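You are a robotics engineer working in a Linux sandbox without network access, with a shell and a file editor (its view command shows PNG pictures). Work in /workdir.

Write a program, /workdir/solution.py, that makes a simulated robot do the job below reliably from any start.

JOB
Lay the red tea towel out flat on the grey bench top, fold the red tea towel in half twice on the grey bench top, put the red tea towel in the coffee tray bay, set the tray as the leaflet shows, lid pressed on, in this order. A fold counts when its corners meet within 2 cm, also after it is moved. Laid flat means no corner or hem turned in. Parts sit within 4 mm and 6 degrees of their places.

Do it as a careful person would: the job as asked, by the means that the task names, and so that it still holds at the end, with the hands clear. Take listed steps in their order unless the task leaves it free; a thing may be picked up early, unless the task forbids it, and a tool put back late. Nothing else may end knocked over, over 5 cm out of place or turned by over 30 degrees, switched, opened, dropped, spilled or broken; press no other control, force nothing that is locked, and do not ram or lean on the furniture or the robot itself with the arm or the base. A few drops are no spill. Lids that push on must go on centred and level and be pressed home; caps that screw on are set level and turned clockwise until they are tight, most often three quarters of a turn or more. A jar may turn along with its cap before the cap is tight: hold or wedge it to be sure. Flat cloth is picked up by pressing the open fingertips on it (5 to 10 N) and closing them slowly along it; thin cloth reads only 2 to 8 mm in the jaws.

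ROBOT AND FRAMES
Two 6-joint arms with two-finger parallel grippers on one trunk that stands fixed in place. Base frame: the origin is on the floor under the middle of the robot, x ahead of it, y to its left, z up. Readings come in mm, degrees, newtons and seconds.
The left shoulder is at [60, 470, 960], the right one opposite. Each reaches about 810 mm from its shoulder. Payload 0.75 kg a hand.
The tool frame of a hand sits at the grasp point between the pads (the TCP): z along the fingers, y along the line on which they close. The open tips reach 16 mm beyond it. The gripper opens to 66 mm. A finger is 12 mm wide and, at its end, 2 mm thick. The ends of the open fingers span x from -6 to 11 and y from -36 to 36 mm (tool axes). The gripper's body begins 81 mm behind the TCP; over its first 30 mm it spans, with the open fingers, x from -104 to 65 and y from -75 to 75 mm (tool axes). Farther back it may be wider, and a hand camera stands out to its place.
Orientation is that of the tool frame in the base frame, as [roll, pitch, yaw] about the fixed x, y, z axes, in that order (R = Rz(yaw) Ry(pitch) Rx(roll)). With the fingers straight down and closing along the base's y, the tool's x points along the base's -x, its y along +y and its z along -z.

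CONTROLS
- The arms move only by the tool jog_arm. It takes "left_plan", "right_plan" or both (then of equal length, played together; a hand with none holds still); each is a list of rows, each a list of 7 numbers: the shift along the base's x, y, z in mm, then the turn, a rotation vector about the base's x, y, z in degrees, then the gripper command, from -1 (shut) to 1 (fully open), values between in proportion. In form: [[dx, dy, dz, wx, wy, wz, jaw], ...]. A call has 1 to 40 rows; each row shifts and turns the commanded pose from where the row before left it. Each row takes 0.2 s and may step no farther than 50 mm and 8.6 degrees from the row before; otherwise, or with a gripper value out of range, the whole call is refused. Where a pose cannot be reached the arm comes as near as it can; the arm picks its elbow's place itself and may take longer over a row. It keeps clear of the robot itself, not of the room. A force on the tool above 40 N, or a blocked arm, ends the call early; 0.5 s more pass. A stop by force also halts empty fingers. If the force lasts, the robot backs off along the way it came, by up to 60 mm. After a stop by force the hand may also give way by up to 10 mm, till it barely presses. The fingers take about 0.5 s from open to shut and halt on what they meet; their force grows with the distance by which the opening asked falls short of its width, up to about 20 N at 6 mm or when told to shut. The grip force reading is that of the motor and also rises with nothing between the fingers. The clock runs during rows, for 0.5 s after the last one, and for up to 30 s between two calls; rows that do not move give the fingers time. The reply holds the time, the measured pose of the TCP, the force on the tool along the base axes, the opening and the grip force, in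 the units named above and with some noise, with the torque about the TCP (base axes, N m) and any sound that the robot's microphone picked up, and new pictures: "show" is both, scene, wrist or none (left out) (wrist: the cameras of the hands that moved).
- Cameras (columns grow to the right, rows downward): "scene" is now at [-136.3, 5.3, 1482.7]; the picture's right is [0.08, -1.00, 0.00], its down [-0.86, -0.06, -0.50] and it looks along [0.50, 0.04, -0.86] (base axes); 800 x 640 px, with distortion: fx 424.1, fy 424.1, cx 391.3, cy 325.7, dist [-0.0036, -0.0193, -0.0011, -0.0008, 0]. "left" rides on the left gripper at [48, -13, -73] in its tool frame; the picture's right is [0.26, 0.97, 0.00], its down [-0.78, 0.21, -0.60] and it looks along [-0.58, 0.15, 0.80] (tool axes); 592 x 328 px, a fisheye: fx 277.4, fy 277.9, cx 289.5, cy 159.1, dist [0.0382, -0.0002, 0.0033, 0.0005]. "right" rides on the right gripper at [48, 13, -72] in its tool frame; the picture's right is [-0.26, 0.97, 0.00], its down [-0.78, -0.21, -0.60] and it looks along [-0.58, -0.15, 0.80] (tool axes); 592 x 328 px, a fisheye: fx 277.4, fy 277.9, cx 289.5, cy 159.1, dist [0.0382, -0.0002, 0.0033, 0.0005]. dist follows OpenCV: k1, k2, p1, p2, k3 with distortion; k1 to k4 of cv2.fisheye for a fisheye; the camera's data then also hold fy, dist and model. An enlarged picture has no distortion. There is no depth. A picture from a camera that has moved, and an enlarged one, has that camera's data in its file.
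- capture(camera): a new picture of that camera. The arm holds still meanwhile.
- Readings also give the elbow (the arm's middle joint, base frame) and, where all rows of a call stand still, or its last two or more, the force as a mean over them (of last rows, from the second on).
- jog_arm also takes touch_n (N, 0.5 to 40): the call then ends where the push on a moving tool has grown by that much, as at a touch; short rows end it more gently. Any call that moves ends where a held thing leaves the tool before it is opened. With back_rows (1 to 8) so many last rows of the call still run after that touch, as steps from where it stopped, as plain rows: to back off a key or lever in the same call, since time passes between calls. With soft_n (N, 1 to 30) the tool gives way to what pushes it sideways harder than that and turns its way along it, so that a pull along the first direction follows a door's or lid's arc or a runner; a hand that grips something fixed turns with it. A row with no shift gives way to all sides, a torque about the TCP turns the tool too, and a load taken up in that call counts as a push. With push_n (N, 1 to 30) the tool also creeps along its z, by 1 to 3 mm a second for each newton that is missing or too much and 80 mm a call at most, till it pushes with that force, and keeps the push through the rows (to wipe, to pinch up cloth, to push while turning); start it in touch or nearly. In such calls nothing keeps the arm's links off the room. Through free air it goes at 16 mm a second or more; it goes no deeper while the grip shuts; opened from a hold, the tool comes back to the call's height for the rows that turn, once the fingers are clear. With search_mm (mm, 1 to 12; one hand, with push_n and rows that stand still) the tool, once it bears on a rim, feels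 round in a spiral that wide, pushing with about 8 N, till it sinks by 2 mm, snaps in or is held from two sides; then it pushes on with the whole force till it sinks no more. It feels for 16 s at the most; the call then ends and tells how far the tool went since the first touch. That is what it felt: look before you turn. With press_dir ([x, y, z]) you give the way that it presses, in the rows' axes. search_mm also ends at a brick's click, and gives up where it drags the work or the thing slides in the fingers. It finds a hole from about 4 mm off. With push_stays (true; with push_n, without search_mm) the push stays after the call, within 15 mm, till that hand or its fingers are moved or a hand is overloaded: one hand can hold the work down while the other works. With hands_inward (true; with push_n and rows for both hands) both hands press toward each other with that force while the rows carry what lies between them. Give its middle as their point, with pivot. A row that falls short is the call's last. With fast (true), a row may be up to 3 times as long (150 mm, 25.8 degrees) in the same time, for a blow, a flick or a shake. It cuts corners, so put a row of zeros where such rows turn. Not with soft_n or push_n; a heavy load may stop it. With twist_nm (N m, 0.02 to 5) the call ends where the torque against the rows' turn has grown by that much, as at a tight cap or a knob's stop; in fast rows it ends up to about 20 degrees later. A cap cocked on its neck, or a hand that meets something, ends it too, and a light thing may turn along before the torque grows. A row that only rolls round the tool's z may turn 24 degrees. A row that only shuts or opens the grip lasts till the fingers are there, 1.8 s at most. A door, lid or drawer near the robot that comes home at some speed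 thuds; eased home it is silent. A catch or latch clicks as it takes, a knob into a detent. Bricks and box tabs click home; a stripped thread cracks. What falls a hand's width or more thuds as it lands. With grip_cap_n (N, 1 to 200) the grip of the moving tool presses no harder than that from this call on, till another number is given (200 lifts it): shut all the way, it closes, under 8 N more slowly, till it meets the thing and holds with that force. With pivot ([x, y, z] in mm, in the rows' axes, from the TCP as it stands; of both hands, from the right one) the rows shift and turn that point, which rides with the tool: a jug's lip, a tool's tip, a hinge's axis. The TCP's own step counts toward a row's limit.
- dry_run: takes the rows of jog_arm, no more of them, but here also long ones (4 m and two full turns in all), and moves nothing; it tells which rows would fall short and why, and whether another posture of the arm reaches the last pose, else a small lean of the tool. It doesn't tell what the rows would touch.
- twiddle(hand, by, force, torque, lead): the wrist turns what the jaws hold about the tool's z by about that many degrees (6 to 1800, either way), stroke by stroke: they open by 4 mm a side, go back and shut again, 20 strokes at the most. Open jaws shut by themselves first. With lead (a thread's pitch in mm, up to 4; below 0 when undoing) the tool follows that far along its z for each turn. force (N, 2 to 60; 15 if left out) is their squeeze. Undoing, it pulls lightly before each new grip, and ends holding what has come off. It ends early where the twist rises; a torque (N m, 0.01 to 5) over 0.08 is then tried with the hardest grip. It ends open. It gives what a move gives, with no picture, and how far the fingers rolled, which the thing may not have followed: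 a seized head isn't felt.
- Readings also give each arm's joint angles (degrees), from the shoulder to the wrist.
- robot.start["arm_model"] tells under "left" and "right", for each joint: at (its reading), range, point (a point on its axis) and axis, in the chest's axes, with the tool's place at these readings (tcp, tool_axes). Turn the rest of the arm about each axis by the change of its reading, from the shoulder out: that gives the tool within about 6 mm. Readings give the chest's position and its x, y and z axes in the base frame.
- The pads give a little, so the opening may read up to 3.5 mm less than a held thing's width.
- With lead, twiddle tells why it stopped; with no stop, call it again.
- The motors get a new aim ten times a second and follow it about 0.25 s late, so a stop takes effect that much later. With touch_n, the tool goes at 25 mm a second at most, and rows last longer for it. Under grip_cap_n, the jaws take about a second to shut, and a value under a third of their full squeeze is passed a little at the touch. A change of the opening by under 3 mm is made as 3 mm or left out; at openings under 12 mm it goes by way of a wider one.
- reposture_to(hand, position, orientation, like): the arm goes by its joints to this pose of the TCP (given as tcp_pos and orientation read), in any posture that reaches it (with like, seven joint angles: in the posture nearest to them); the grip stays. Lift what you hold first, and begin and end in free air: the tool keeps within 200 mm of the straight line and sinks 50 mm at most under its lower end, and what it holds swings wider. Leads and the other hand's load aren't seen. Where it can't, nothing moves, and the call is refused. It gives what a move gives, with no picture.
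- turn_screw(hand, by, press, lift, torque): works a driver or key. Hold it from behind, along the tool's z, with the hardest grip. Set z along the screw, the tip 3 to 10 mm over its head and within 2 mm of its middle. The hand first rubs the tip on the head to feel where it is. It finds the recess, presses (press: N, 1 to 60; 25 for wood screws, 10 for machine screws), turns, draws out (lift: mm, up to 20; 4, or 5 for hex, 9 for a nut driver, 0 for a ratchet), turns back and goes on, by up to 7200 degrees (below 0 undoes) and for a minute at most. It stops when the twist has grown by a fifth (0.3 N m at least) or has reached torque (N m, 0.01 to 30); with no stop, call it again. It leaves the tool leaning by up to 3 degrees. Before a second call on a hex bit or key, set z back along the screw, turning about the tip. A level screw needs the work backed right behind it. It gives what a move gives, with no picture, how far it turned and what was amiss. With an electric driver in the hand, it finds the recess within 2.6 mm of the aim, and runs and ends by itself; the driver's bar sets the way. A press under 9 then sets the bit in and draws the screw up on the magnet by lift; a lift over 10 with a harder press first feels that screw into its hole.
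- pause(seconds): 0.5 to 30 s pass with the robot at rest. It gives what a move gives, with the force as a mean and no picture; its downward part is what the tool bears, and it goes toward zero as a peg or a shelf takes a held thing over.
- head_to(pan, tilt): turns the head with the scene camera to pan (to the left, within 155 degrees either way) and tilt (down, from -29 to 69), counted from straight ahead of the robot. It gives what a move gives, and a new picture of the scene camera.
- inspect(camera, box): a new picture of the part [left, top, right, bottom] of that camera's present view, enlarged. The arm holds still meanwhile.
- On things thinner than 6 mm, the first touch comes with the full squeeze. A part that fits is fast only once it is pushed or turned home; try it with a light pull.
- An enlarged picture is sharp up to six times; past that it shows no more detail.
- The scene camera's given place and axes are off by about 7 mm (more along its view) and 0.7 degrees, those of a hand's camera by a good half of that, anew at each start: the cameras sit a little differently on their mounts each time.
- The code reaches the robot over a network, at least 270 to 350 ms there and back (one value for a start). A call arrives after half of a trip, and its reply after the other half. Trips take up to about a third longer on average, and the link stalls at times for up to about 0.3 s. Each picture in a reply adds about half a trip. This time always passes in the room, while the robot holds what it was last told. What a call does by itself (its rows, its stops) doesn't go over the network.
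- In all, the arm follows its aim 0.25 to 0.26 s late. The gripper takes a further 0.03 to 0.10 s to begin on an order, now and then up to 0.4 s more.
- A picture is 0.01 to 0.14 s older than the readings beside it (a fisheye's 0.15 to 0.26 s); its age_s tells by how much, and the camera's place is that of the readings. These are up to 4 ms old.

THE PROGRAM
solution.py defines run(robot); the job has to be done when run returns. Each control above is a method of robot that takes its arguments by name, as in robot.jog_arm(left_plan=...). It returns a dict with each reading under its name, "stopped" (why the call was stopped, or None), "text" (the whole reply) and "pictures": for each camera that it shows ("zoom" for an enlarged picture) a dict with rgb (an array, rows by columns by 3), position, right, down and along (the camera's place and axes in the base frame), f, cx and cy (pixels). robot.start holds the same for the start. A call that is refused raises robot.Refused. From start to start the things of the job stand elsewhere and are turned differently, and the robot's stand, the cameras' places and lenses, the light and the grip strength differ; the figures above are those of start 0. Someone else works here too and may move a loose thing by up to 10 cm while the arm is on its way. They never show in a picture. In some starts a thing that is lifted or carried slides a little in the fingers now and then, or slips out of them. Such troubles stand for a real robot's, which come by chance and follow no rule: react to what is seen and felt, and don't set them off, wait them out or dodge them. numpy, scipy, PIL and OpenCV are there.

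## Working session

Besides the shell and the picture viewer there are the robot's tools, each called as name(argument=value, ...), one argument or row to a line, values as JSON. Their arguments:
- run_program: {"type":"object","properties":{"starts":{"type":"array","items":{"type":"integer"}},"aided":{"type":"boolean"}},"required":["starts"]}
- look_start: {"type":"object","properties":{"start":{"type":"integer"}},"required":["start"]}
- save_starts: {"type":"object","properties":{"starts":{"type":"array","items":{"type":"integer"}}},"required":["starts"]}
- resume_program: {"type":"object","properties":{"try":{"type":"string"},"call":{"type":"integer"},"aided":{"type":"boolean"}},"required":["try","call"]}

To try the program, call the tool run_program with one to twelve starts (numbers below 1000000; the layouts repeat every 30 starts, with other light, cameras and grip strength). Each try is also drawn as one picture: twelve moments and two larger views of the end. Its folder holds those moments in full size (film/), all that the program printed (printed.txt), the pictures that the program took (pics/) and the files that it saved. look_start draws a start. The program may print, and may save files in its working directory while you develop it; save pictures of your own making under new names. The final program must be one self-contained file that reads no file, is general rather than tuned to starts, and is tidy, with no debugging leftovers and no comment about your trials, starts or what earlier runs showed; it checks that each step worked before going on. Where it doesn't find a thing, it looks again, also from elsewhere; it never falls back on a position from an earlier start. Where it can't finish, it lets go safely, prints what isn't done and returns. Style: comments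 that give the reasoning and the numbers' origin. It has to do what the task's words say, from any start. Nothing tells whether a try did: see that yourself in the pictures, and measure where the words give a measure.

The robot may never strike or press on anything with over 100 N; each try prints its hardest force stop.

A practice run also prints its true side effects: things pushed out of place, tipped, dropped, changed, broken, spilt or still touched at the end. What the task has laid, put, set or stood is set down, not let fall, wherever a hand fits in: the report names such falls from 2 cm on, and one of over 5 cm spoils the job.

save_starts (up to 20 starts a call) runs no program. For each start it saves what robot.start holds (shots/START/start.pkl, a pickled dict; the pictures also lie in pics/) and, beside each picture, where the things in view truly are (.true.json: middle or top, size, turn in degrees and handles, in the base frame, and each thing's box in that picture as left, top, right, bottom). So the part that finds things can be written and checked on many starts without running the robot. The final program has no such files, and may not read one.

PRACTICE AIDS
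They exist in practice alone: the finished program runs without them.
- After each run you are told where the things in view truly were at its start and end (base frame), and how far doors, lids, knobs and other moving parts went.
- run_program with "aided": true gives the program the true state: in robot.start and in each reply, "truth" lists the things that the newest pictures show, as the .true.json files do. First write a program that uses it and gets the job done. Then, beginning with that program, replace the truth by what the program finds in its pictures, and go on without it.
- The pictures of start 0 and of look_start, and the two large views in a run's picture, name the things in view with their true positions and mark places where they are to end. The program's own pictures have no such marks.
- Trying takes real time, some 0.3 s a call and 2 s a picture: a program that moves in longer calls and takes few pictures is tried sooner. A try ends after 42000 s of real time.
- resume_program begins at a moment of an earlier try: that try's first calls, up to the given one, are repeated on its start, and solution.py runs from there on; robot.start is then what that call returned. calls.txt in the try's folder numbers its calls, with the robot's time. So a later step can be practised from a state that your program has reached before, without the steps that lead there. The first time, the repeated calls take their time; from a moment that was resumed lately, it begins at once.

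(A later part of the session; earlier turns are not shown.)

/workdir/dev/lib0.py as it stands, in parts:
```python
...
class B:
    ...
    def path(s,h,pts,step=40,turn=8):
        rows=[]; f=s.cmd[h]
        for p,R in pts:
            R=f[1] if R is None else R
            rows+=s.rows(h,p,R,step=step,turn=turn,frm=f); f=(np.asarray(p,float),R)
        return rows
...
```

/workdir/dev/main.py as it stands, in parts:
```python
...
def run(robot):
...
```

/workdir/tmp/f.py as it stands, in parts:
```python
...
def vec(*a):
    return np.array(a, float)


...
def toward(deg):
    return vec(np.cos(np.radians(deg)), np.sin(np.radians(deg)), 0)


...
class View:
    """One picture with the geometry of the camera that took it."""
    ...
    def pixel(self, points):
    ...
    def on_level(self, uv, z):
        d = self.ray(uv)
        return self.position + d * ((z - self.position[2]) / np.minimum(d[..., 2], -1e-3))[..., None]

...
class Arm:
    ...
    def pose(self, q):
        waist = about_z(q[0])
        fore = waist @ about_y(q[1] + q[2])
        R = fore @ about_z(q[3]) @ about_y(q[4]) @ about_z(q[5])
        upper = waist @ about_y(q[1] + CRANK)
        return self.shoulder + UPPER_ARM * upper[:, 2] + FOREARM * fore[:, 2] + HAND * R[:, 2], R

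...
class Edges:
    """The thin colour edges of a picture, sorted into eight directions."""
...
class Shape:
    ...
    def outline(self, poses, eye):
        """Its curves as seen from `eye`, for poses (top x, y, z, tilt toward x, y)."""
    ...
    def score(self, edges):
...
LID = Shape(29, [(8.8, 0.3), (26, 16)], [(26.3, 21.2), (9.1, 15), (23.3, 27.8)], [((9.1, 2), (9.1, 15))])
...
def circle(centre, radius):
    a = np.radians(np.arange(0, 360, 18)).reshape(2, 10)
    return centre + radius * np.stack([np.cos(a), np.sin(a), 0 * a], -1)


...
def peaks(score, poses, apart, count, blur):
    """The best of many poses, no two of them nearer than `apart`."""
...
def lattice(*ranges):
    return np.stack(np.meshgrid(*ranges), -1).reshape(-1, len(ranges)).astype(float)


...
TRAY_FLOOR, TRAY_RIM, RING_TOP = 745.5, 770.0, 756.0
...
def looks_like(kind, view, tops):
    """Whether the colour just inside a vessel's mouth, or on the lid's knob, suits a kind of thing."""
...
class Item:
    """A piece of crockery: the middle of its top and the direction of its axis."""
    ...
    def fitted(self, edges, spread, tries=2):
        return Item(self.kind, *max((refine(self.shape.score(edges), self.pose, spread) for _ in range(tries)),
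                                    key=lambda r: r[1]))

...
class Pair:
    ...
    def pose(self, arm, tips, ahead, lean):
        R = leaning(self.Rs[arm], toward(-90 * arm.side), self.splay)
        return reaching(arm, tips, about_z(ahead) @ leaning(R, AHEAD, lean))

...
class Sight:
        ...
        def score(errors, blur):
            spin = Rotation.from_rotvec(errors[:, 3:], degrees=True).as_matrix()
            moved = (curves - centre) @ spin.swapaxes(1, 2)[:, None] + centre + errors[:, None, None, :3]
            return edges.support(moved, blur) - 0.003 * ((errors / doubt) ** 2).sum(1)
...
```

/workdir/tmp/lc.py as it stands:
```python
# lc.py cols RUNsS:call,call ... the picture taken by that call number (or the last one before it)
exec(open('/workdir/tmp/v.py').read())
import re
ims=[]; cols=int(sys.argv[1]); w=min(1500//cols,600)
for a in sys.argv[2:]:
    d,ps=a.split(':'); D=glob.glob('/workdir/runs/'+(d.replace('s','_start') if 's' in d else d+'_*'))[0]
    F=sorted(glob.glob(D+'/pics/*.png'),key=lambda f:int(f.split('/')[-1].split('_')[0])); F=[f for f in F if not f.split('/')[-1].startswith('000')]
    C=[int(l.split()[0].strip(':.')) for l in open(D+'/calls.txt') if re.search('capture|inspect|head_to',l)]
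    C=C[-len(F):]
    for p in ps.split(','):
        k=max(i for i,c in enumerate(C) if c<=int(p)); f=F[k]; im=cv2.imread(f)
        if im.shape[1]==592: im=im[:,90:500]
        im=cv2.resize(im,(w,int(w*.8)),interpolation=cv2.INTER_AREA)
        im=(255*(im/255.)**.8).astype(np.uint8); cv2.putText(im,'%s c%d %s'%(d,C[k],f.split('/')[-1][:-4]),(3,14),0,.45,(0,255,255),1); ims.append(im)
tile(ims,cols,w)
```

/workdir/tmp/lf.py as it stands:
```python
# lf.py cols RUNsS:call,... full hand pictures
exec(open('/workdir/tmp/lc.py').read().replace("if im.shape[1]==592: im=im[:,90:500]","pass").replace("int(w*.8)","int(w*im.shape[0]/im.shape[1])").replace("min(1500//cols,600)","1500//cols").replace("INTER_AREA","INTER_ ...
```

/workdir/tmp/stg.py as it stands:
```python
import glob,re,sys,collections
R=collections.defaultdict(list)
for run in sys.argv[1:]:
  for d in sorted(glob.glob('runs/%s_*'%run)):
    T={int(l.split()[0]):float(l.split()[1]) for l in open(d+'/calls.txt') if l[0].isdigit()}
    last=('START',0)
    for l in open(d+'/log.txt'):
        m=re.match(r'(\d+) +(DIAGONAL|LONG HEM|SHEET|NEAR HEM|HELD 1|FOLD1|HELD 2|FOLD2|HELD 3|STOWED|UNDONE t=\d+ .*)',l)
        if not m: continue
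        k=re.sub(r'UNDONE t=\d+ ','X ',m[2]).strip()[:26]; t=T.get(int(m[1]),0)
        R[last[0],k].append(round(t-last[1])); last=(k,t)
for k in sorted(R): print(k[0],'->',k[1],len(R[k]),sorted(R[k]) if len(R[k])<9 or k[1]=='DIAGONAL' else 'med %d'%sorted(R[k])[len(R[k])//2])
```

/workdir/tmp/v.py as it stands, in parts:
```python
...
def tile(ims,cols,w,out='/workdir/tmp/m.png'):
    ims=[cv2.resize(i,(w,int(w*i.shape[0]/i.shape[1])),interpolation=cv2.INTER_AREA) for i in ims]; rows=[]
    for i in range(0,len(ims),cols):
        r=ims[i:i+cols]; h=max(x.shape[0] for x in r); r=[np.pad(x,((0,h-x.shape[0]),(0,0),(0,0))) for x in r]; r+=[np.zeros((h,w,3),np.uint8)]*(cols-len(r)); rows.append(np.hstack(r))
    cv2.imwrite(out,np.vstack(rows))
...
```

```bash
cd /workdir; cat > tmp/lid.py <<'E'
import sys,glob,json,re,os
sys.path.insert(0,'/workdir/tmp')
from f import *
np.set_printoptions(precision=1,suppress=True,linewidth=170)
def load(p):
    j=json.load(open(p[:-4]+'.json')); j['rgb']=cv2.imread(p)[...,::-1]; return View(j)
if __name__=='__main__':
    v=load('/workdir/runs/170_start41/pics/437_zoom.png'); e=Edges(v)
    top=v.on_level([526,287],775); print(top)
    im=v.rgb[...,::-1].copy()
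    for t in ((0,0),(0,-18),(0,-25)):
        it=Item('lid',[*top,*t]).fitted(e,[3,3,3,6,6],3); print(it.pose,it.score,looks_like('lid',v,it.top))
    im=cv2.resize(im,None,fx=6,fy=6,interpolation=cv2.INTER_CUBIC)
    for p in v.pixel(LID.outline(it.pose[None],v.position)).reshape(-1,2): cv2.circle(im,tuple(int(x*6+3) for x in p),1,(0,255,0),-1)
    cv2.imwrite('/workdir/tmp/m.png',im[250*6:340*6,470*6:580*6])
    spots = lattice(np.arange(176,756,4),np.arange(-493,7,4))
    tops = np.column_stack([spots, np.full(len(spots), TRAY_FLOOR + 29)]); tops=tops[looks_like('lid',v,tops)]
    tilts = [vec(0, 0)] + [18 * toward(a)[:2] for a in range(0, 360, 45)]
    poses = np.vstack([np.column_stack([tops, np.tile(tilt, (len(tops), 1))]) for tilt in tilts])
    for p in peaks(LID.score(e),poses,12,24,2):
        it=Item('lid',p).fitted(e,[3,3,3,6,6],1); print(p,'%.2f'%LID.score(e)(p[None],2)[0],it.pose,'%.2f'%it.score)
E
python3 tmp/lid.py
```

```text
[ 472.4 -375.9  775. ]
[ 472.5 -377.7  774.9   -0.4  -20.3] 0.3700283467769623 True
[ 471.9 -377.7  775.6   -0.4  -21.5] 0.3727271556854248 True
[ 471.8 -377.7  775.8   -0.4  -21.7] 0.3728376626968384 True
[524.  -49.  774.5   0.    0. ] 0.49 [523.9 -47.8 775.4   4.8  -0.3] 0.33
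[444.  -49.  774.5   0.    0. ] 0.48 [444.7 -50.7 774.5   2.7  -1.4] 0.31
[ 520.  -129.   774.5    0.     0. ] 0.47 [ 521.  -128.   775.2    2.6   -3.6] 0.31
[ 444.  -129.   774.5    0.     0. ] 0.47 [ 444.6 -127.2  775.8   -3.2    3.7] 0.28
[ 736.  -169.   774.5  -18.     0. ] 0.46 [ 735.7 -170.6  773.8  -16.8   -0.8] 0.27
[368.  -49.  774.5   0.    0. ] 0.44 [368.4 -50.4 773.7   1.8  -0.8] 0.30
[ 472.  -377.   774.5   -0.   -18. ] 0.44 [ 472.3 -377.9  775.2   -0.   -21.6] 0.37
[ 744.  -153.   774.5  -12.7   12.7] 0.44 [ 743.1 -153.4  774.1  -12.1   14.7] 0.31
[ 368.  -121.   774.5    0.    18. ] 0.44 [ 367.  -122.2  773.4   -5.2   16.3] 0.28
[ 748.  -165.   774.5    0.    18. ] 0.43 [ 746.9 -165.9  773.5    0.3   17.8] 0.27
[508.  -49.  774.5 -18.    0. ] 0.42 [501.6 -48.4 769.  -40.1   0.2] 0.39
[ 364.  -133.   774.5  -12.7  -12.7] 0.42 [ 360.5 -132.4  770.2  -31.1  -14.5] 0.30
[ 724.  -169.   774.5  -12.7  -12.7] 0.41 [ 728.1 -169.3  779.9  -16.5   -0.9] 0.27
[356.  -49.  774.5 -18.    0. ] 0.41 [357.4 -48.9 776.9 -33.3  -3.6] 0.28
[ 724.  -281.   774.5  -12.7   12.7] 0.41 [ 722.1 -281.8  772.7  -16.5    4. ] 0.31
[ 508.  -129.   774.5  -18.     0. ] 0.40 [ 509.2 -129.6  776.1  -17.7    5.5] 0.31
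[432.  -49.  774.5 -18.    0. ] 0.39 [428.3 -45.6 772.1 -38.2   1.2] 0.52
[ 752.  -281.   774.5  -18.     0. ] 0.38 [ 751.9 -279.1  773.8  -15.8    4.1] 0.25
[ 432.  -125.   774.5  -18.     0. ] 0.38 [ 428.4 -127.9  771.6  -35.4   -7. ] 0.37
[672.  -61.  774.5 -12.7 -12.7] 0.37 [671.4 -60.1 774.7 -15.4 -12. ] 0.29
[ 736.  -181.   774.5  -12.7   12.7] 0.37 [ 737.6 -171.   772.3  -16.5   -0.7] 0.27
[ 520.  -117.   774.5    0.    18. ] 0.37 [ 515.4 -120.2  772.1   -7.8   15.4] 0.30
[ 356.  -121.   774.5  -12.7   12.7] 0.36 [ 357.3 -126.2  774.6  -33.9    8.8] 0.30
[ 444.  -117.   774.5    0.    18. ] 0.36 [ 444.2 -121.4  777.5    1.7   16.7] 0.28
```

```bash
cd /workdir/runs/170_start48; sed -n 14,24p log.txt | cut -c1-200; ls pics | grep png | head -40 | tr '\n' ' '; sed -n '64,96p' calls.txt | cut -c1-60 | tr '\n' ';'; cat /workdir/tmp/mont.py
```

```text
     l shift [0. 0.] level 8.7 z 753
     HOLD l a0 d47 w 16.0 f 19 (24 -8 -2)
   STOP 87 stopped in row 10 (left hand): the held thing left the tool; the commanded pose is now the measured 
   widths [0.0]
94 UNDONE t=210 the towel left the fingers 
111 UNDONE t=239 the towel is not in sight 
129 UNDONE t=268 the towel is not in sight 
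147 UNDONE t=298 the towel is not in sight 
165 UNDONE t=327 the towel is not in sight 
183 UNDONE t=357 the towel is not in sight 
201 UNDONE t=386 the towel is not in sight 
000_left.png 000_right.png 000_scene.png 002_scene.png 003_zoom.png 004_scene.png 005_scene.png 006_zoom.png 009_left.png 010_left.png 016_left.png 021_left.png 030_zoom.png 035_right.png 037_right.png 039_right.png 042_right.png 044_right.png 046_right.png 069_scene.png 070_zoom.png 071_scene.png 091_scene.png 092_zoom.png 094_left.png 095_left.png 102_left.png 107_left.png 125_scene.png 126_scene.png 127_scene.png 128_scene.png 129_scene.png 143_scene.png 144_scene.png 145_scene.png 146_scene.png 147_scene.png 148_scene.png 162_scene.png 64 142.4 s jog_arm;65 148.5 s jog_arm;66 149.6 s jog_arm;67 151.1 s jog_arm;68 154.1 s jog_arm;69 155.1 s jog_arm;70 156.6 s jog_arm;71 159.5 s jog_arm;72 159.8 s capture;73 160.4 s inspect;74 164.4 s jog_arm;75 164.7 s capture;76 165.3 s capture;77 167.1 s jog_arm;78 169.2 s jog_arm;79 177.9 s jog_arm;80 179.8 s jog_arm;81 180.2 s capture;82 181.7 s jog_arm;83 183.0 s jog_arm;84 187.3 s jog_arm;85 189.1 s jog_arm;86 189.5 s capture;87 192.7 s jog_arm;88 198.2 s jog_arm;89 199.4 s jog_arm;90 200.9 s jog_arm;91 205.3 s jog_arm;92 206.3 s jog_arm;93 208.1 s jog_arm;94 210.9 s jog_arm;95 212.1 s jog_arm;96 213.8 s jog_arm;import sys,cv2,numpy as np
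def mont(ims,cols,w=None):
    if w: ims=[cv2.resize(i,(w,int(i.shape[0]*w/i.shape[1])),interpolation=cv2.INTER_AREA) for i in ims]
    h=max(i.shape[0] for i in ims); w=max(i.shape[1] for i in ims)
    rows=(len(ims)+cols-1)//cols
    o=np.zeros((rows*h,cols*w,3),np.uint8)
    for k,i in enumerate(ims):
        r,c=divmod(k,cols); o[r*h:r*h+i.shape[0],c*w:c*w+i.shape[1]]=i
    return o
if __name__=='__main__':
    out,cols,w=sys.argv[1],int(sys.argv[2]),int(sys.argv[3])
    ims=[]
    for f in sys.argv[4:]:
        i=cv2.imread(f); cv2.putText(i,f.split('/')[-1][:-4],(5,18),0,0.6,(0,255,255),2); ims.append(i)
    cv2.imwrite(out,mont(ims,cols,w or None))
```

```bash
cd /workdir/runs/170_start48/pics; python3 /workdir/tmp/mont.py /workdir/tmp/m.png 3 520 030_zoom.png 069_scene.png 091_scene.png 092_zoom.png 107_left.png 126_scene.png
```

```text
(no output)
```

View /workdir/tmp/m.png

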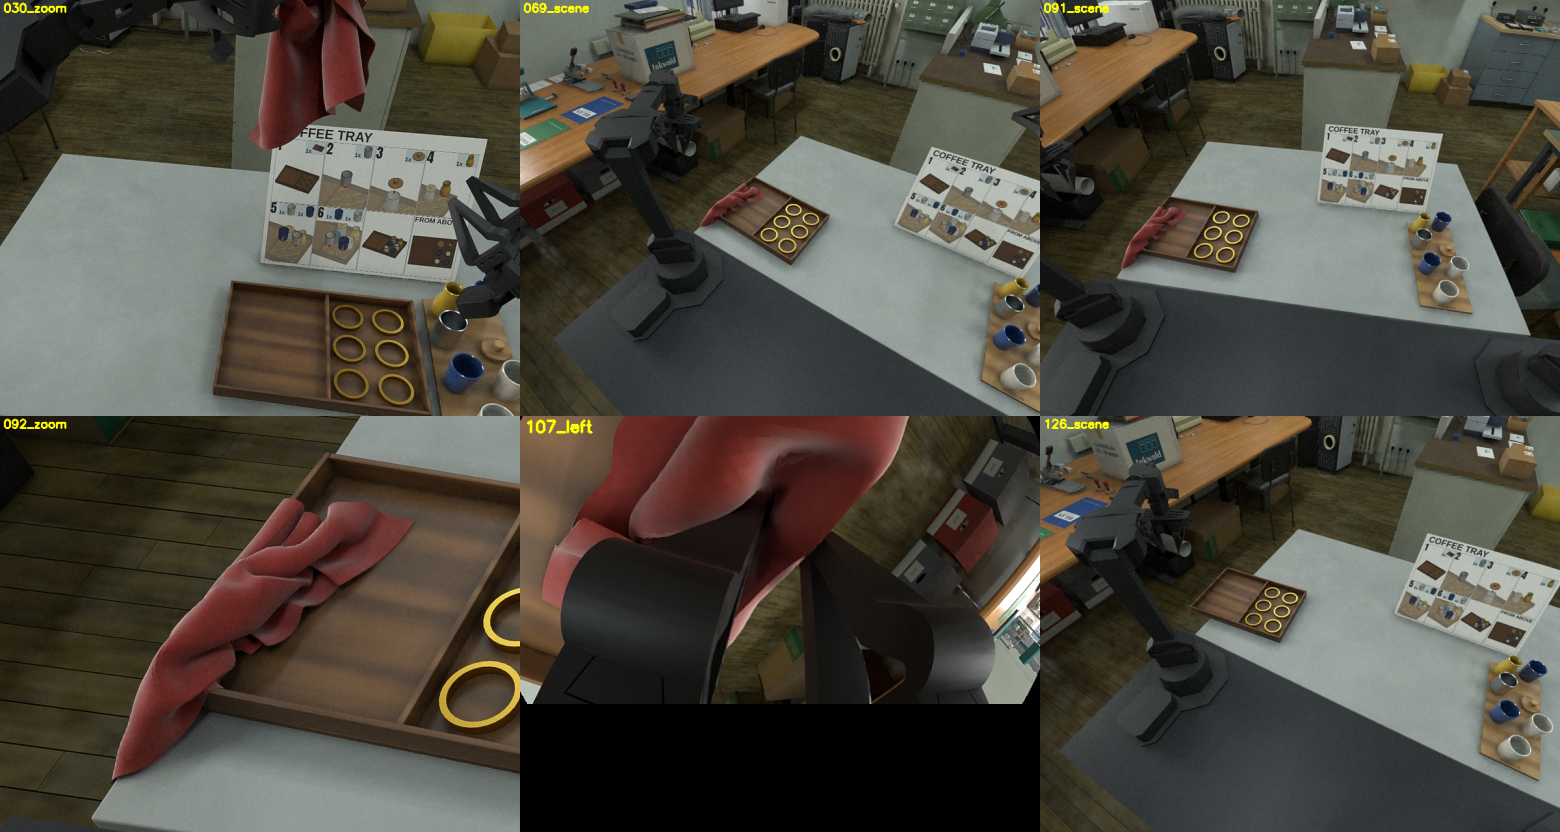

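```bash
cd /workdir; sed -n '/FOLD2/,/UNDONE/p' runs/170_start49/log.txt | cut -c1-170; head -3 runs/170_start49/log.txt; grep -h -B2 "SHOVED" runs/1{69,70}_*/log.txt | grep -v "^--" | cut -c1-120; python3 tmp/stg.py 170; grep -h "trace" runs/170_*/log.txt | cut -c1-130
```

```text
334 FOLD2 t=618 UV (1 2 7) (8 9 6) (-4 3 8) (0 0 1) top 30 MAX 13
335    CHECK 12 true 13 (12 9 z7) 0,4 7,2 0,10
   tray 0.76 [501.  377.7  -1.1]
   tray seen [501.  377.7  -1.1]
   piece [530.9   1.7] -41  202 x 154 fill 0.960
348 SHOVED UV (0 1 7) (7 9 6) (-5 2 9) (0 0 2) top 28 MAX 14
   sight 0.44 [10.1 -0.2  1.1] [ 1.   1.5 -0.6]
350 UNDONE t=667 it lies out of reach 
scene [ 502.5 -157.2   -0.3  -13.8] 0.70
leaflet 0.46
site [ 502.5 -157.2   -0.3] [ 725.5 -235.2   -1.7] 0.5 edge 281 aside 545 near 306 middle -23
   tray seen [418.2 536.    8.1]
   piece [483.7 178.7] -64  202 x 164 fill 0.910
690 SHOVED UV (-17 -13 10) (0 0 6) (-18 -10 10) (-16 -12 8) top 30 MAX 21
   tray seen [506.1 439.1  -2.3]
   piece [521.5  79.9] -47  203 x 156 fill 0.967
328 SHOVED UV (0 0 1) (-5 2 7) (-2 -2 4) (5 9 2) top 24 MAX 13
   tray seen [399.2 467.4  -0.7]
   piece [472.2  73.9] -56  200 x 155 fill 0.973
395 SHOVED UV (2 -5 3) (-44 44 2) (0 0 1) (-10 -10 3) top 16 MAX 67
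   tray seen [422.6 390.6   5.5]
   piece [515.3  11.4] -54  201 x 168 fill 0.922
285 SHOVED UV (2 15 7) (-7 -3 3) (0 0 1) (-19 9 7) top 36 MAX 22
   tray seen [454.7 497.5   0.5]
   piece [501.6 135.7] -62  200 x 159 fill 0.956
296 SHOVED UV (0 0 3) (-4 -9 6) (-12 -11 7) (-6 -9 3) top 20 MAX 17
   tray seen [444.6 460.8  -0.8]
   piece [500.7  92.3] -58  201 x 162 fill 0.946
327 SHOVED UV (-2 4 3) (4 10 4) (-16 -1 6) (0 0 1) top 31 MAX 22
   tray seen [450.6 528.9   0.6]
   piece [493.7 145.9] -62  200 x 154 fill 0.963
303 SHOVED UV (0 0 1) (-13 1 6) (-0 1 3) (1 6 2) top 25 MAX 15
   tray seen [444.9 558.2   3.1]
   piece [487.4 186.7] -64  202 x 165 fill 0.901
359 SHOVED UV (-10 -9 3) (0 0 1) (-16 -7 8) (-10 -14 1) top 29 MAX 18
   tray seen [393.2 553.2  -0. ]
   piece [451.1 178.2] -60  200 x 153 fill 0.959
302 SHOVED UV (3 5 3) (-1 3 3) (0 0 1) (-6 12 6) top 31 MAX 14
   tray seen [433.8 442.3  -3.4]
   piece [479.2  56.8] -49  200 x 152 fill 0.976
394 SHOVED UV (-6 -0 4) (1 0 3) (0 0 1) (-7 2 6) top 16 MAX 9
   tray seen [501.  377.7  -1.1]
   piece [530.9   1.7] -41  202 x 154 fill 0.960
348 SHOVED UV (0 1 7) (7 9 6) (-5 2 9) (0 0 2) top 28 MAX 14
   tray seen [473.2 476.5  -3.8]
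   piece [485.2  73. ] -56  198 x 151 fill 0.977
658 SHOVED UV (0 0 1) (-12 -3 6) (-1 -0 3) (-14 -1 3) top 27 MAX 14
   tray seen [383.9 515.6  -5. ]
   piece [434.1 123.9] -52  194 x 165 fill 0.926
422 SHOVED UV (0 0 1) (-7 -9 4) (6 -2 4) (-1 -1 2) top 35 MAX 14
   tray seen [442.9 558.7   0.8]
   piece [483.4 182.4] -68  203 x 154 fill 0.966
442 SHOVED UV (0 0 1) (-8 6 6) (-9 3 4) (3 4 2) top 18 MAX 12
DIAGONAL -> LONG HEM 19 med 59
DIAGONAL -> X no tip of the triangle l 1 [18]
DIAGONAL -> X the cloth could not be p 1 [137]
FOLD1 -> HELD 2 9 med 89
FOLD1 -> X the first fold is askew  2 [1, 1]
FOLD2 -> HELD 3 7 [80, 81, 81, 83, 85, 86, 86]
FOLD2 -> X it lies out of reach 1 [48]
FOLD2 -> X the second fold is askew 1 [1]
HELD 1 -> FOLD1 11 med 42
HELD 2 -> FOLD2 9 med 44
HELD 3 -> STOWED 5 [41, 42, 42, 42, 44]
HELD 3 -> X the corners do not meet  1 [42]
LONG HEM -> SHEET 19 med 31
NEAR HEM -> SHEET 14 med 30
SHEET -> HELD 1 11 med 140
SHEET -> NEAR HEM 14 med 140
SHEET -> X a corner could not be sc 3 [108, 108, 112]
SHEET -> X the near hem does not li 1 [0]
SHEET -> X the towel does not lie f 1 [0]
START -> DIAGONAL 8 [147, 147, 152, 156, 159, 161, 186, 225]
START -> X the towel left the finge 4 [138, 140, 148, 149]
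X a corner could not be sc -> DIAGONAL 2 [100, 101]
X it lies out of reach -> DIAGONAL 1 [130]
X no tip of the triangle l -> DIAGONAL 1 [74]
X the cloth could not be p -> DIAGONAL 1 [57]
X the corners do not meet  -> DIAGONAL 1 [130]
X the first fold is askew  -> DIAGONAL 2 [130, 133]
X the near hem does not li -> DIAGONAL 1 [132]
X the second fold is askew -> DIAGONAL 1 [133]
X the towel is not in sigh -> X the towel is not in sigh 37 med 30
X the towel left the finge -> DIAGONAL 3 [124, 131, 133]
X the towel left the finge -> X the towel is not in sigh 1 [28]
X the towel left the finge -> X the towel left the finge 1 [62]
168    trace r [-21.6  21.5] floor 744 entry 140 off 5 end 40 27:  40,11 40,19 26,33 w 1.9
191    trace l [-19.3  12.5] floor 743 entry 300 off 26 end 22 26:  40,34 40,26 40,26 36,32 28,30 w 1.6
216    trace r [-18.6  37.7] floor 741 entry 124 off -4 end 29 30:  40,10 40,8 40,11 34,13 w 2.0
239    trace l [20.8 12.3] floor 750 entry 300 off 20 end 18 21:  40,45 40,31 40,26 40,17 34,15 w 1.7
195    trace r [ 8.2 36.2] floor 747 entry 130 off 2 end 34 32:  40,10 40,23 35,8 33,13 w 1.7
216    trace l [-23.   -2.5] floor 744 entry 300 off 24 end 29 26:  40,39 40,28 40,25 31,22 w 1.7
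279    trace r [-3.3 38. ] floor 747 entry 128 off 7 end 18 25:  40,6 40,11 40,18 40,11 28,36 w 1.7
300    trace l [ 0.7 33. ] floor 744 entry 300 off 10 end 29 34:  40,23 40,17 40,15 30,28 w 1.7
367    trace r [ 4.8 39. ] floor 747 entry 126 off 2 end 11 26:  40,8 40,14 40,9 40,20 36,34 22,13 w 1.7
392    trace l [-24.1  11.9] floor 744 entry 300 off 17 end 7 35:  40,28 40,24 40,23 40,21 40,23 28,20 w 1.7
161    trace r [-18.7  23.3] floor 744 entry 140 off 7 end 29 32:  40,20 40,25 40,23 25,29 w 1.8
188    trace l [ 14.8 -11.2] floor 748 entry 300 off 22 end -4 14:  40,43 40,38 40,24 40,14 40,18 40,18 32,19 w 1.8
173    trace r [7.1 6.9] floor 744 entry 140 off 10 end 33 24:  40,29 40,35 36,30 25,28 w 1.7
198    trace l [13.   0.8] floor 746 entry 300 off 0 end 7 28:  40,31 40,19 40,21 40,17 40,17 27,21 w 2.0
257    trace r [ 6.1 10. ] floor 744 entry 140 off 10 end 40 18:  40,28 40,36 33,35 w 2.0
282    trace l [14.  -7.1] floor 745 entry 300 off 2 end 7 20:  40,40 40,26 40,24 40,16 40,20 24,23 w 1.7
152    trace r [-32.  21.] floor 743 entry 140 off -2 end 40 10:  40,39 40,32 29,33 w 2.0
175    trace l [10. 13.] floor 746 entry 300 off 16 end 18 21:  40,37 40,33 40,23 40,24 30,25 w 2.0
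228    trace r [-26.3  23.7] floor 743 entry 140 off 8 end 62 33:  40,0 w 62.8
247    trace r [-19.7  54.7] floor 743 entry 125 off 5 end 40 32:  40,5 40,4 20,5 w 0.0
378    trace r [-26.8  23.2] floor 743 entry 140 off -2 end 62 30:  40,0 w 63.0
392    trace r [-22.6  57.2] floor 743 entry 119 off 2 end 62 32:  40,0 w 62.5
623    trace r [-19.1  26. ] floor 743 entry 138 off 5 end 62 32:  27,0 w 66.0
637    trace r [-7.1 55. ] floor 743 entry 122 off -2 end 62 30:  14,2 w 63.0
208    trace r [5.  2.1] floor 750 entry 140 off 1 end 29 20:  40,34 40,33 40,26 31,28 w 1.6
235    trace l [  1.2 -11. ] floor 747 entry 300 off 16 end -4 33:  40,27 40,30 40,18 40,21 40,23 40,22 28,23 w 0.0
258    trace l [ 4.8 10.1] floor 747 entry 300 off 10 end 18 32:  40,22 40,24 40,21 40,21 29,29 w 1.6
319    trace r [ 23.1 -19.9] floor 750 entry 140 off -4 end 29 11:  40,32 40,37 40,33 29,29 w 2.0
333    trace l [ -0.9 -23. ] floor 747 entry 300 off 24 end 62 37:  40,0 w 65.6
356    trace l [ 3. -7.] floor 747 entry 300 off 27 end 18 35:  40,21 40,23 40,31 40,27 34,26 w 1.6
417    trace r [5. 2.] floor 749 entry 140 off 3 end 40 14:  40,35 40,37 31,30 w 1.6
440    trace l [6. 2.] floor 747 entry 300 off 11 end 18 31:  40,30 40,25 40,20 40,27 30,29 w 1.6
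632    trace r [12.   1.1] floor 749 entry 140 off 0 end 29 19:  40,32 40,36 40,26 27,27 w 1.6
659    trace l [ 7. -7.] floor 747 entry 300 off 18 end -1 34:  40,27 40,30 40,21 40,23 40,23 37,25 30,26 w 1.6
720    trace r [15.1  6.9] floor 749 entry 140 off 1 end 40 17:  40,7 40,40 34,30 w 2.0
211    trace r [-26.1  26.9] floor 738 entry 139 off 3 end 29 32:  40,16 40,16 40,18 23,22 w 1.9
236    trace l [-17.    8.9] floor 742 entry 300 off 35 end 7 40:  40,20 40,16 40,15 40,11 40,13 29,11 w 1.8
504    trace r [-26.9  14.2] floor 739 entry 140 off -4 end 18 26:  40,31 40,25 40,21 40,26 27,29 w 1.8
529    trace l [-25.   -0.8] floor 742 entry 300 off 26 end 7 26:  40,37 40,30 40,25 40,20 40,22 24,26 w 1.6
588    trace r [-32.1  33.9] floor 738 entry 131 off 6 end 51 32:  40,19 28,20 w 1.8
611    trace l [-26.1  12.9] floor 742 entry 300 off 22 end 18 34:  40,29 40,25 40,24 40,29 19,19 w 1.8
670    trace r [-37.5  28.7] floor 737 entry 138 off -4 end 40 4:  40,45 40,35 27,35 w 1.9
693    trace l [-20.1  -2.6] floor 742 entry 300 off 26 end 18 32:  40,33 40,27 40,25 40,26 29,25 w 1.8
165    trace r [ 1.3 45. ] floor 746 entry 122 off 0 end 18 31:  40,5 40,0 40,13 40,15 23,24 w 1.6
192    trace l [ 4. -3.] floor 743 entry 300 off 19 end -4 36:  40,12 40,14 40,9 40,22 40,16 40,17 29,0 w 1.9
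255    trace r [ 0.5 42. ] floor 746 entry 123 off -4 end 29 14:  40,27 40,31 40,29 25,43 w 1.6
276    trace l [-7.8 15.1] floor 742 entry 300 off 18 end 29 32:  40,31 40,22 40,24 33,17 w 1.6
527    trace r [ 4.6 49. ] floor 746 entry 117 off 1 end 18 29:  40,14 40,13 40,21 40,24 30,30 w 1.6
548    trace l [16.   5.1] floor 743 entry 300 off 6 end 29 32:  40,29 40,25 40,27 34,25 w 1.4
217    trace r [-19.    8.9] floor 739 entry 140 off 1 end 39 25:  40,24 35,24 35,27 29,34 w 1.9
238    trace l [-23.1  26.9] floor 746 entry 300 off 34 end 29 30:  40,37 40,23 40,23 16,16 w 1.9
295    trace r [-25.1  18.9] floor 739 entry 140 off 2 end 51 22:  40,33 34,32 w 1.9
314    trace l [-25.1  30.9] floor 746 entry 300 off 29 end 40 20:  40,47 40,30 23,32 w 1.9
214    trace r [-15.1  -5.8] floor 742 entry 140 off 4 end 51 25:  40,32 29,31 w 1.7
235    trace l [ 5.3 22.9] floor 743 entry 300 off 29 end 29 27:  40,37 40,30 40,20 28,19 w 1.9
295    trace r [-13.9  -6.2] floor 742 entry 140 off 7 end 40 23:  40,31 40,31 31,32 w 1.7
320    trace l [12.6 25.2] floor 743 entry 300 off 20 end 7 24:  40,41 40,20 40,20 40,17 40,19 27,13 w 1.7
628    trace r [-21.1  -4.6] floor 742 entry 140 off -3 end 51 6:  40,46 30,40 w 1.5
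651    trace l [ 3.3 13.9] floor 743 entry 300 off 29 end 18 26:  40,38 40,30 40,26 40,25 27,1 w 1.7
```

```bash
cd /workdir; cat tmp/tq.py; grep -n -B6 "^228 \|^378 \|^623 \|^152 " runs/170_start46/log.txt | grep -v STOP | cut -c1-150; python3 tmp/tq.py 170s46:152 170s46:228 170s46:378 170s46:623
```

```text
import sys,re,glob,subprocess
args=[]
for a in sys.argv[1:]:
    d,n=a.split(':'); D='/workdir/runs/'+d.replace('s','_start'); l=[l for l in open(D+'/log.txt') if l.startswith(n+' ') and 'trace' in l][0]; k=len(re.findall(r'\d+,\d+',l)); f=int(n)-2*k+(1 if float(l.split()[-1])<30 else 2)
    args.append('%s:%d,%d,%d,%d'%(d,f-8,f-5,f,int(n)))
subprocess.run(['python3','tmp/lf.py','4',*args])
23-112 SHEET t=245 585,262,4 578,-113,3 346,-116,1 403,278,1 top 20 open 0.81
24-   sides short [-7.1  3.  70.9 33.4] blunt [1.2 1.2 9.4 0.8] ang [92. 91. 72. 89.] area 0.818 4
25-122 DRAGGED t=270 538,264,2 569,-110,3 343,-126,1 347,264,1 top 20 open 0.84
27-     l shift [0. 0.] level 2.4 z 741
28-     HOLD l a0 d47 w 3.0 f 4
29:152    trace r [-32.  21.] floor 743 entry 140 off -2 end 40 10:  40,39 40,32 29,33 w 2.0
--
36-193 SHEET t=414 318,251,6 345,-136,1 571,-133,15 539,257,3 top 15 open 0.87
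37-   sides short [-5.5 -4.5 35.9 38.7] blunt [4.3 6.6 2.4 6.5] ang [ 88. 100.  86.  71.] area 0.863 4
38-203 DRAGGED t=439 354,266,6 347,-123,1 570,-137,7 574,257,3 top 10 open 0.87
40-     l shift [0. 0.] level 2.5 z 741
41-     HOLD l a0 d47 w 11.5 f 21
42:228    trace r [-26.3  23.7] floor 743 entry 140 off 8 end 62 33:  40,0 w 62.8
--
57-342 SHEET t=717 312,255,2 355,-129,1 626,-132,2 607,248,6 top 28 open 0.95
58-   sides short [-4.9 13.2 -3.4 34. ] blunt [2.  8.4 4.5 4.8] ang [ 90. 105.  89.  69.] area 0.942 4
59-352 DRAGGED t=743 350,272,2 334,-115,1 621,-144,1 630,238,6 top 13 open 0.96
61-     l shift [0. 0.] level 2.7 z 741
62-     HOLD l a0 d47 w 3.5 f 6
63:378    trace r [-26.8  23.2] floor 743 entry 140 off -2 end 62 30:  40,0 w 63.0
--
94-588 SHEET t=1241 608,-111,1 595,267,1 298,267,1 321,-123,11 top 13 open 0.99
95-   sides short [-3.8  7.9 -1.4 10.9] blunt [3.7 3.  6.9 6.6] ang [ 92. 104.  85.  77.] area 0.984 4
96-598 DRAGGED t=1267 632,-133,1 631,253,1 348,268,1 342,-122,12 top 16 open 0.97
98-     l shift [0. 0.] level 2.5 z 741
99-     HOLD l a0 d47 w 3.5 f 6
100:623    trace r [-19.1  26. ] floor 743 entry 138 off 5 end 62 32:  27,0 w 66.0
```

View /workdir/tmp/m.png

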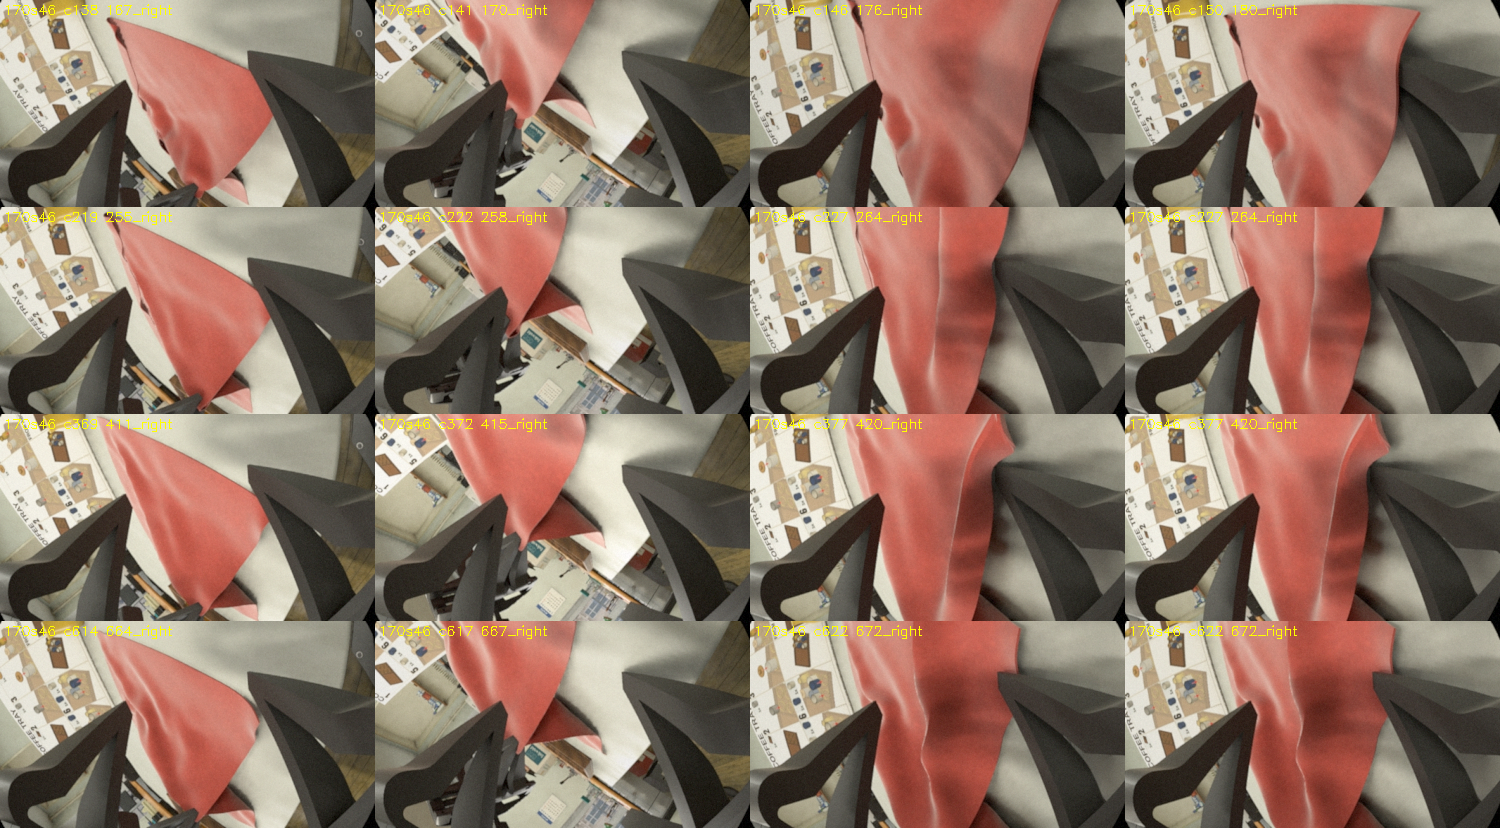

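```bash
cd /workdir; cat tmp/lf.py; python3 - <<'E'
import re,glob,subprocess
args=[]
for d,n in (('170s46',152),('170s46',228),('170s46',378),('170s46',623),('170s41',168),('170s44',161),('170s49',504),('170s51',295),('170s50',165)):
    D='/workdir/runs/'+d.replace('s','_start'); l=[l for l in open(D+'/log.txt') if l.startswith('%d '%n) and 'trace' in l][0]; k=len(re.findall(r'\d+,\d+',l)); f=int(n)-2*k+(1 if float(l.split()[-1])<30 else 2)
    args.append('%s:%d'%(d,f-5))
subprocess.run(['python3','tmp/lf.py','3',*args])
E
```

```text
# lf.py cols RUNsS:call,... full hand pictures
exec(open('/workdir/tmp/lc.py').read().replace("if im.shape[1]==592: im=im[:,90:500]","pass").replace("int(w*.8)","int(w*im.shape[0]/im.shape[1])").replace("min(1500//cols,600)","1500//cols").replace("INTER_AREA","INTER_CUBIC"))
```

View /workdir/tmp/m.png

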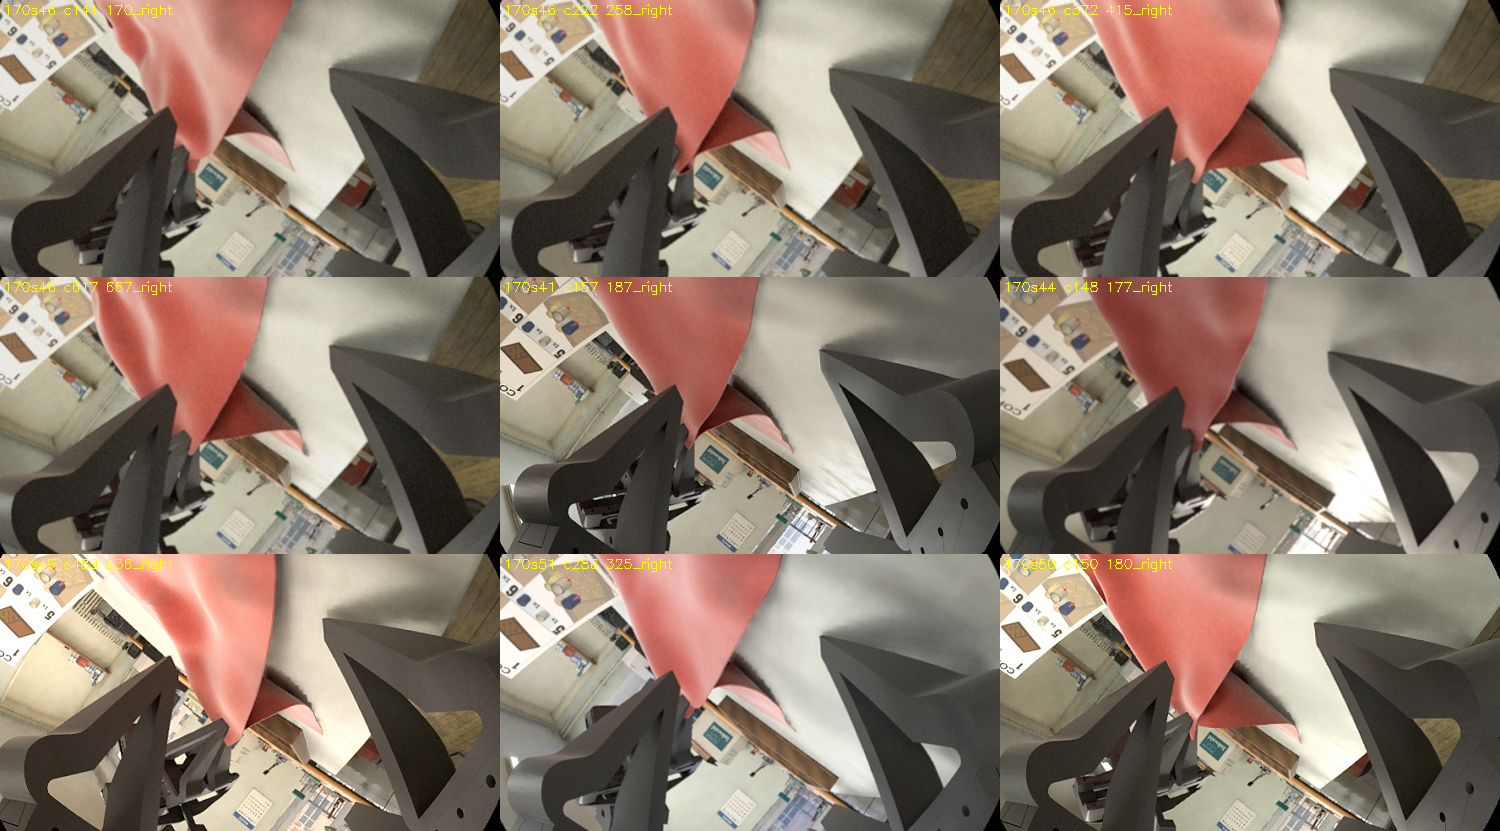

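```bash
cd /workdir; cat tmp/sh.py; for s in 41 42 43 44 45 46 47 48 49 50 51 52; do echo "s$s $(grep '^site' runs/170_start$s/log.txt | sed 's/.*edge/edge/')"; grep -E "LONG HEM|NEAR HEM|BITE|sides short" runs/170_start$s/log.txt | sed -E 's/ +/ /g; s/ang \[[^]]*\]//; s/sides short//; s/\.[0-9]+( |\]|$)/\1/g' | tr '\n' ' ' | sed -E 's/([0-9]+ (LONG|NEAR))/\n  \1/g'; echo; done | grep -v '^ *$' | cut -c1-150
```

```text
__name__='x'; exec(open('/workdir/tmp/en.py').read())
ims={1:[],2:[]}; n={1:0,2:0}
for D in sorted(glob.glob('/workdir/runs/%s_*'%sys.argv[1])):
    Pc=pics(D); T=open(D+'/log.txt').read()
    for m in re.finditer(r'(\d+) SHEET ([^\n]*)\n +sides short \[([^\]]*)\] blunt \[([^\]]*)\].*area ([\d.]+) (\d)',T):
        f=max(*map(float,m[3].split()),*[2*float(x) for x in m[4].split()],350*(1-float(m[5])),20*(int(m[6])-4))
        k=1 if T.rfind('LONG HEM',0,m.start())>T.rfind('NEAR HEM',0,m.start()) else 2; n[k]+=1
        b=re.findall(r'BITE . (\S+)',T[:m.start()])[-2:]
        if f>=15:
            im=cv2.imread(Pc[int(m[1])]); cv2.putText(im,'%d %s:%s f%.0f %s'%(k,D[-2:],m[1],f,' '.join(b)),(3,50),0,1.8,(0,255,255),4); ims[k].append(im)
print(n,{k:len(v) for k,v in ims.items()}); tile(ims[1]+ims[2],7,214)
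s41 edge 225 aside 545 near 297 middle 69
  112 LONG HEM 217  BITE l 11 -10 22 -14 272  BITE r 47 -1 7 32 281   [-5. 14 -4 0] blunt [3 1. 4. 2]  area 0 4 
s42 edge 221 aside 545 near 297 middle 79
  158 LONG HEM 338  BITE l 2 4 20 -0 295  BITE r 60 0 14 35 271   [-2 4 0 3] blunt [1 1. 2 1]  area 0 4 
s43 edge 207 aside 545 near 285 middle 14
  139 LONG HEM 278  BITE l 33 0 -26 11 280  BITE r 26 -6 6 21 290   [16 39 -0 -0] blunt [2 5 2 1]  area 0 4 
  221 NEAR HEM 450  BITE l 40 -3 24 28 286  BITE r 19 2 23 -2 276   [18. 2 -3 -9] blunt [8 1 0 6]  area 0 4 
  305 NEAR HEM 624  BITE l 32 4 25 13 276  BITE r 42 -9 9 42 295   [ -2 7 -12. 0] blunt [2. 5 5 2]  area 1 4 
  644 LONG HEM 1277  BITE l 104 -6 34 7 207  BITE r 22 -6 15 15 290   [29 57 98 30] blunt [9 4. 2 3]  area 0 5 
s44 edge 218 aside 545 near 293 middle 77
  105 LONG HEM 208  BITE l 9 6 12 -9 279  BITE r 52 -1 16 34 277   [ -5 9 1 -10] blunt [3 2. 1. 0]  area 0 4 
s45 edge 218 aside 545 near 297 middle 0
  115 LONG HEM 234  BITE l 73 -1 16 -2 224  BITE r 17 3 22 12 291   [-5 17 -7 1] blunt [1 0 6 3]  area 0 4 
  203 NEAR HEM 403  BITE l 26 -3 8 21 290  BITE r 30 -3 20 32 297   [-5 5 -1 0] blunt [4 3 1 1]  area 1 4 
s46 edge 285 aside 545 near 310 middle 69
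  99 LONG HEM 217  BITE l 104 -2 21 6 198  BITE r 27 -1 8 2 271   [-7 3. 70 33] blunt [1 1 9 0]  area 0 4 
  180 NEAR HEM 381  BITE l 26 -4 7 26 296  BITE r 30 -2 29 18 285   [-5 -4 35 38] blunt [4 6 2 6]  area 0 4 
  329 LONG HEM 685  BITE l 18 -2 11 14 292  BITE r 76 15 28 7 226   [-4 13 -3 34. ] blunt [2. 8 4 4]  area 0 4 
  471 LONG HEM 989  BITE l 24 -1 -6 -9 262  BITE r 74 -1 25 18 252   [55 40 -8 12] blunt [2 2 2 0. ]  area 0 6 
  575 LONG HEM 1209  BITE l 17 -0 11 15 294  BITE r 42 -1 17 9 265   [-3 7 -1 10] blunt [3 3. 6 6]  area 0 4 
s47 edge 228 aside 545 near 297 middle 22
  151 LONG HEM 297  BITE l 68 -3 23 16 243  BITE r 12 -1 6 9 292   [-5 32 62 33] blunt [1 2 4 0]  area 0 4 
  263 NEAR HEM 505  BITE l 37 -11 -14 34 294  BITE r 31 -0 18 24 288   [-6 11 31 3] blunt [3. 6 3 2]  area 0 4 
  361 NEAR HEM 690  BITE l 30 -5 21 28 293  BITE r 25 -1 10 26 297   [-6 6 -4 -2] blunt [1 1 2 2]  area 1 4 
  576 LONG HEM 1088  BITE l 12 -1 11 11 295  BITE r 38 0 17 21 282   [-3 18 5 -4] blunt [1 1 8 4]  area 0 4 
  664 NEAR HEM 1256  BITE l 38 -4 -14 33 293  BITE r 28 0 14 30 297   [-6 6. 31 -2] blunt [3. 2 3 2]  area 0 4 
s48 edge 205 aside 545 near 297 middle 0
s49 edge 281 aside 545 near 306 middle -23
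  154 LONG HEM 279  BITE l 27 1 25 7 276  BITE r 12 -12 24 4 288   [-1 11 -1. -0] blunt [2 1 2 2]  area 0 4 
  444 LONG HEM 853  BITE l 78 -6 35 -12 205  BITE r 9 -1 20 3 290   [-3 10. 25 -3] blunt [3 3 0. 1]  area 0 5 
  534 NEAR HEM 1028  BITE l 26 1 -5 27 296  BITE r 36 -1 24 25 284   [-2 2. 35 35] blunt [0 0 0 4]  area 0 4 
  616 NEAR HEM 1195  BITE l 34 2 5 35 296  BITE r 37 2 23 39 297   [-6 0 34 34] blunt [2 4 2 3]  area 0 4 
  698 NEAR HEM 1362  BITE l 25 1 21 26 296  BITE r 37 2 21 38 296   [-2 -4. 36. 33] blunt [3. 1 1 1]  area 0 4 
s50 edge 258 aside 545 near 297 middle 21
  108 LONG HEM 218  BITE l 73 -37 11 2 225  BITE r 10 -8 22 3 290   [-6 3 59 -1. ] blunt [1. 2 1 2]  area 0 4 
  197 NEAR HEM 406  BITE l 31 -2 18 24 289  BITE r 21 -3 -4 22 297   [-7 9 1 -2] blunt [1 1 4. 5]  area 0 4 
  469 LONG HEM 950  BITE l 7 0 16 10 298  BITE r 31 0 21 23 287   [-8 -1 3 1. ] blunt [2 1 0 2]  area 0 4 
s51 edge 219 aside 545 near 296 middle 62
  159 LONG HEM 330  BITE l 13 1 8 8 290  BITE r 41 3 0 30 285   [-6. 48 -3 -7. ] blunt [ 1 3 2 10]  area 0 5 
  243 NEAR HEM 495  BITE l 13 1 15 17 300  BITE r 30 3 22 31 296   [ 0 2 3 -4] blunt [1 6 4 1]  area 1 4 
s52 edge 223 aside 545 near 297 middle 81
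  160 LONG HEM 327  BITE l 82 -32 -36 -14 210  BITE r 2 -27 34 -37 272   [-8 0 75 14] blunt [1 7 8 0]  area 0 4 
  240 NEAR HEM 489  BITE l 15 2 18 15 296  BITE r 26 -9 35 22 291   [ 0 -1 -2 -5] blunt [1 1 1 3]  area 1 4 
  574 LONG HEM 1158  BITE l 98 -6 12 2 200  BITE r 24 2 31 6 280   [-5 2 54. 32. ] blunt [6 2 3. 4]  area 0 4 
  656 NEAR HEM 1324  BITE l 26 3 1 14 284  BITE r 9 10 34 4 291   [-3 1 -2 -5] blunt [3. 1 5 5. ]  area 1 4 
```

```bash
cd /workdir; python3 tmp/sh.py 170; python3 -c "
import cv2; print(cv2.imread('/workdir/tmp/m.png').shape)"
```

```text
{1: 19, 2: 14} {1: 13, 2: 7}
(513, 1498, 3)
```

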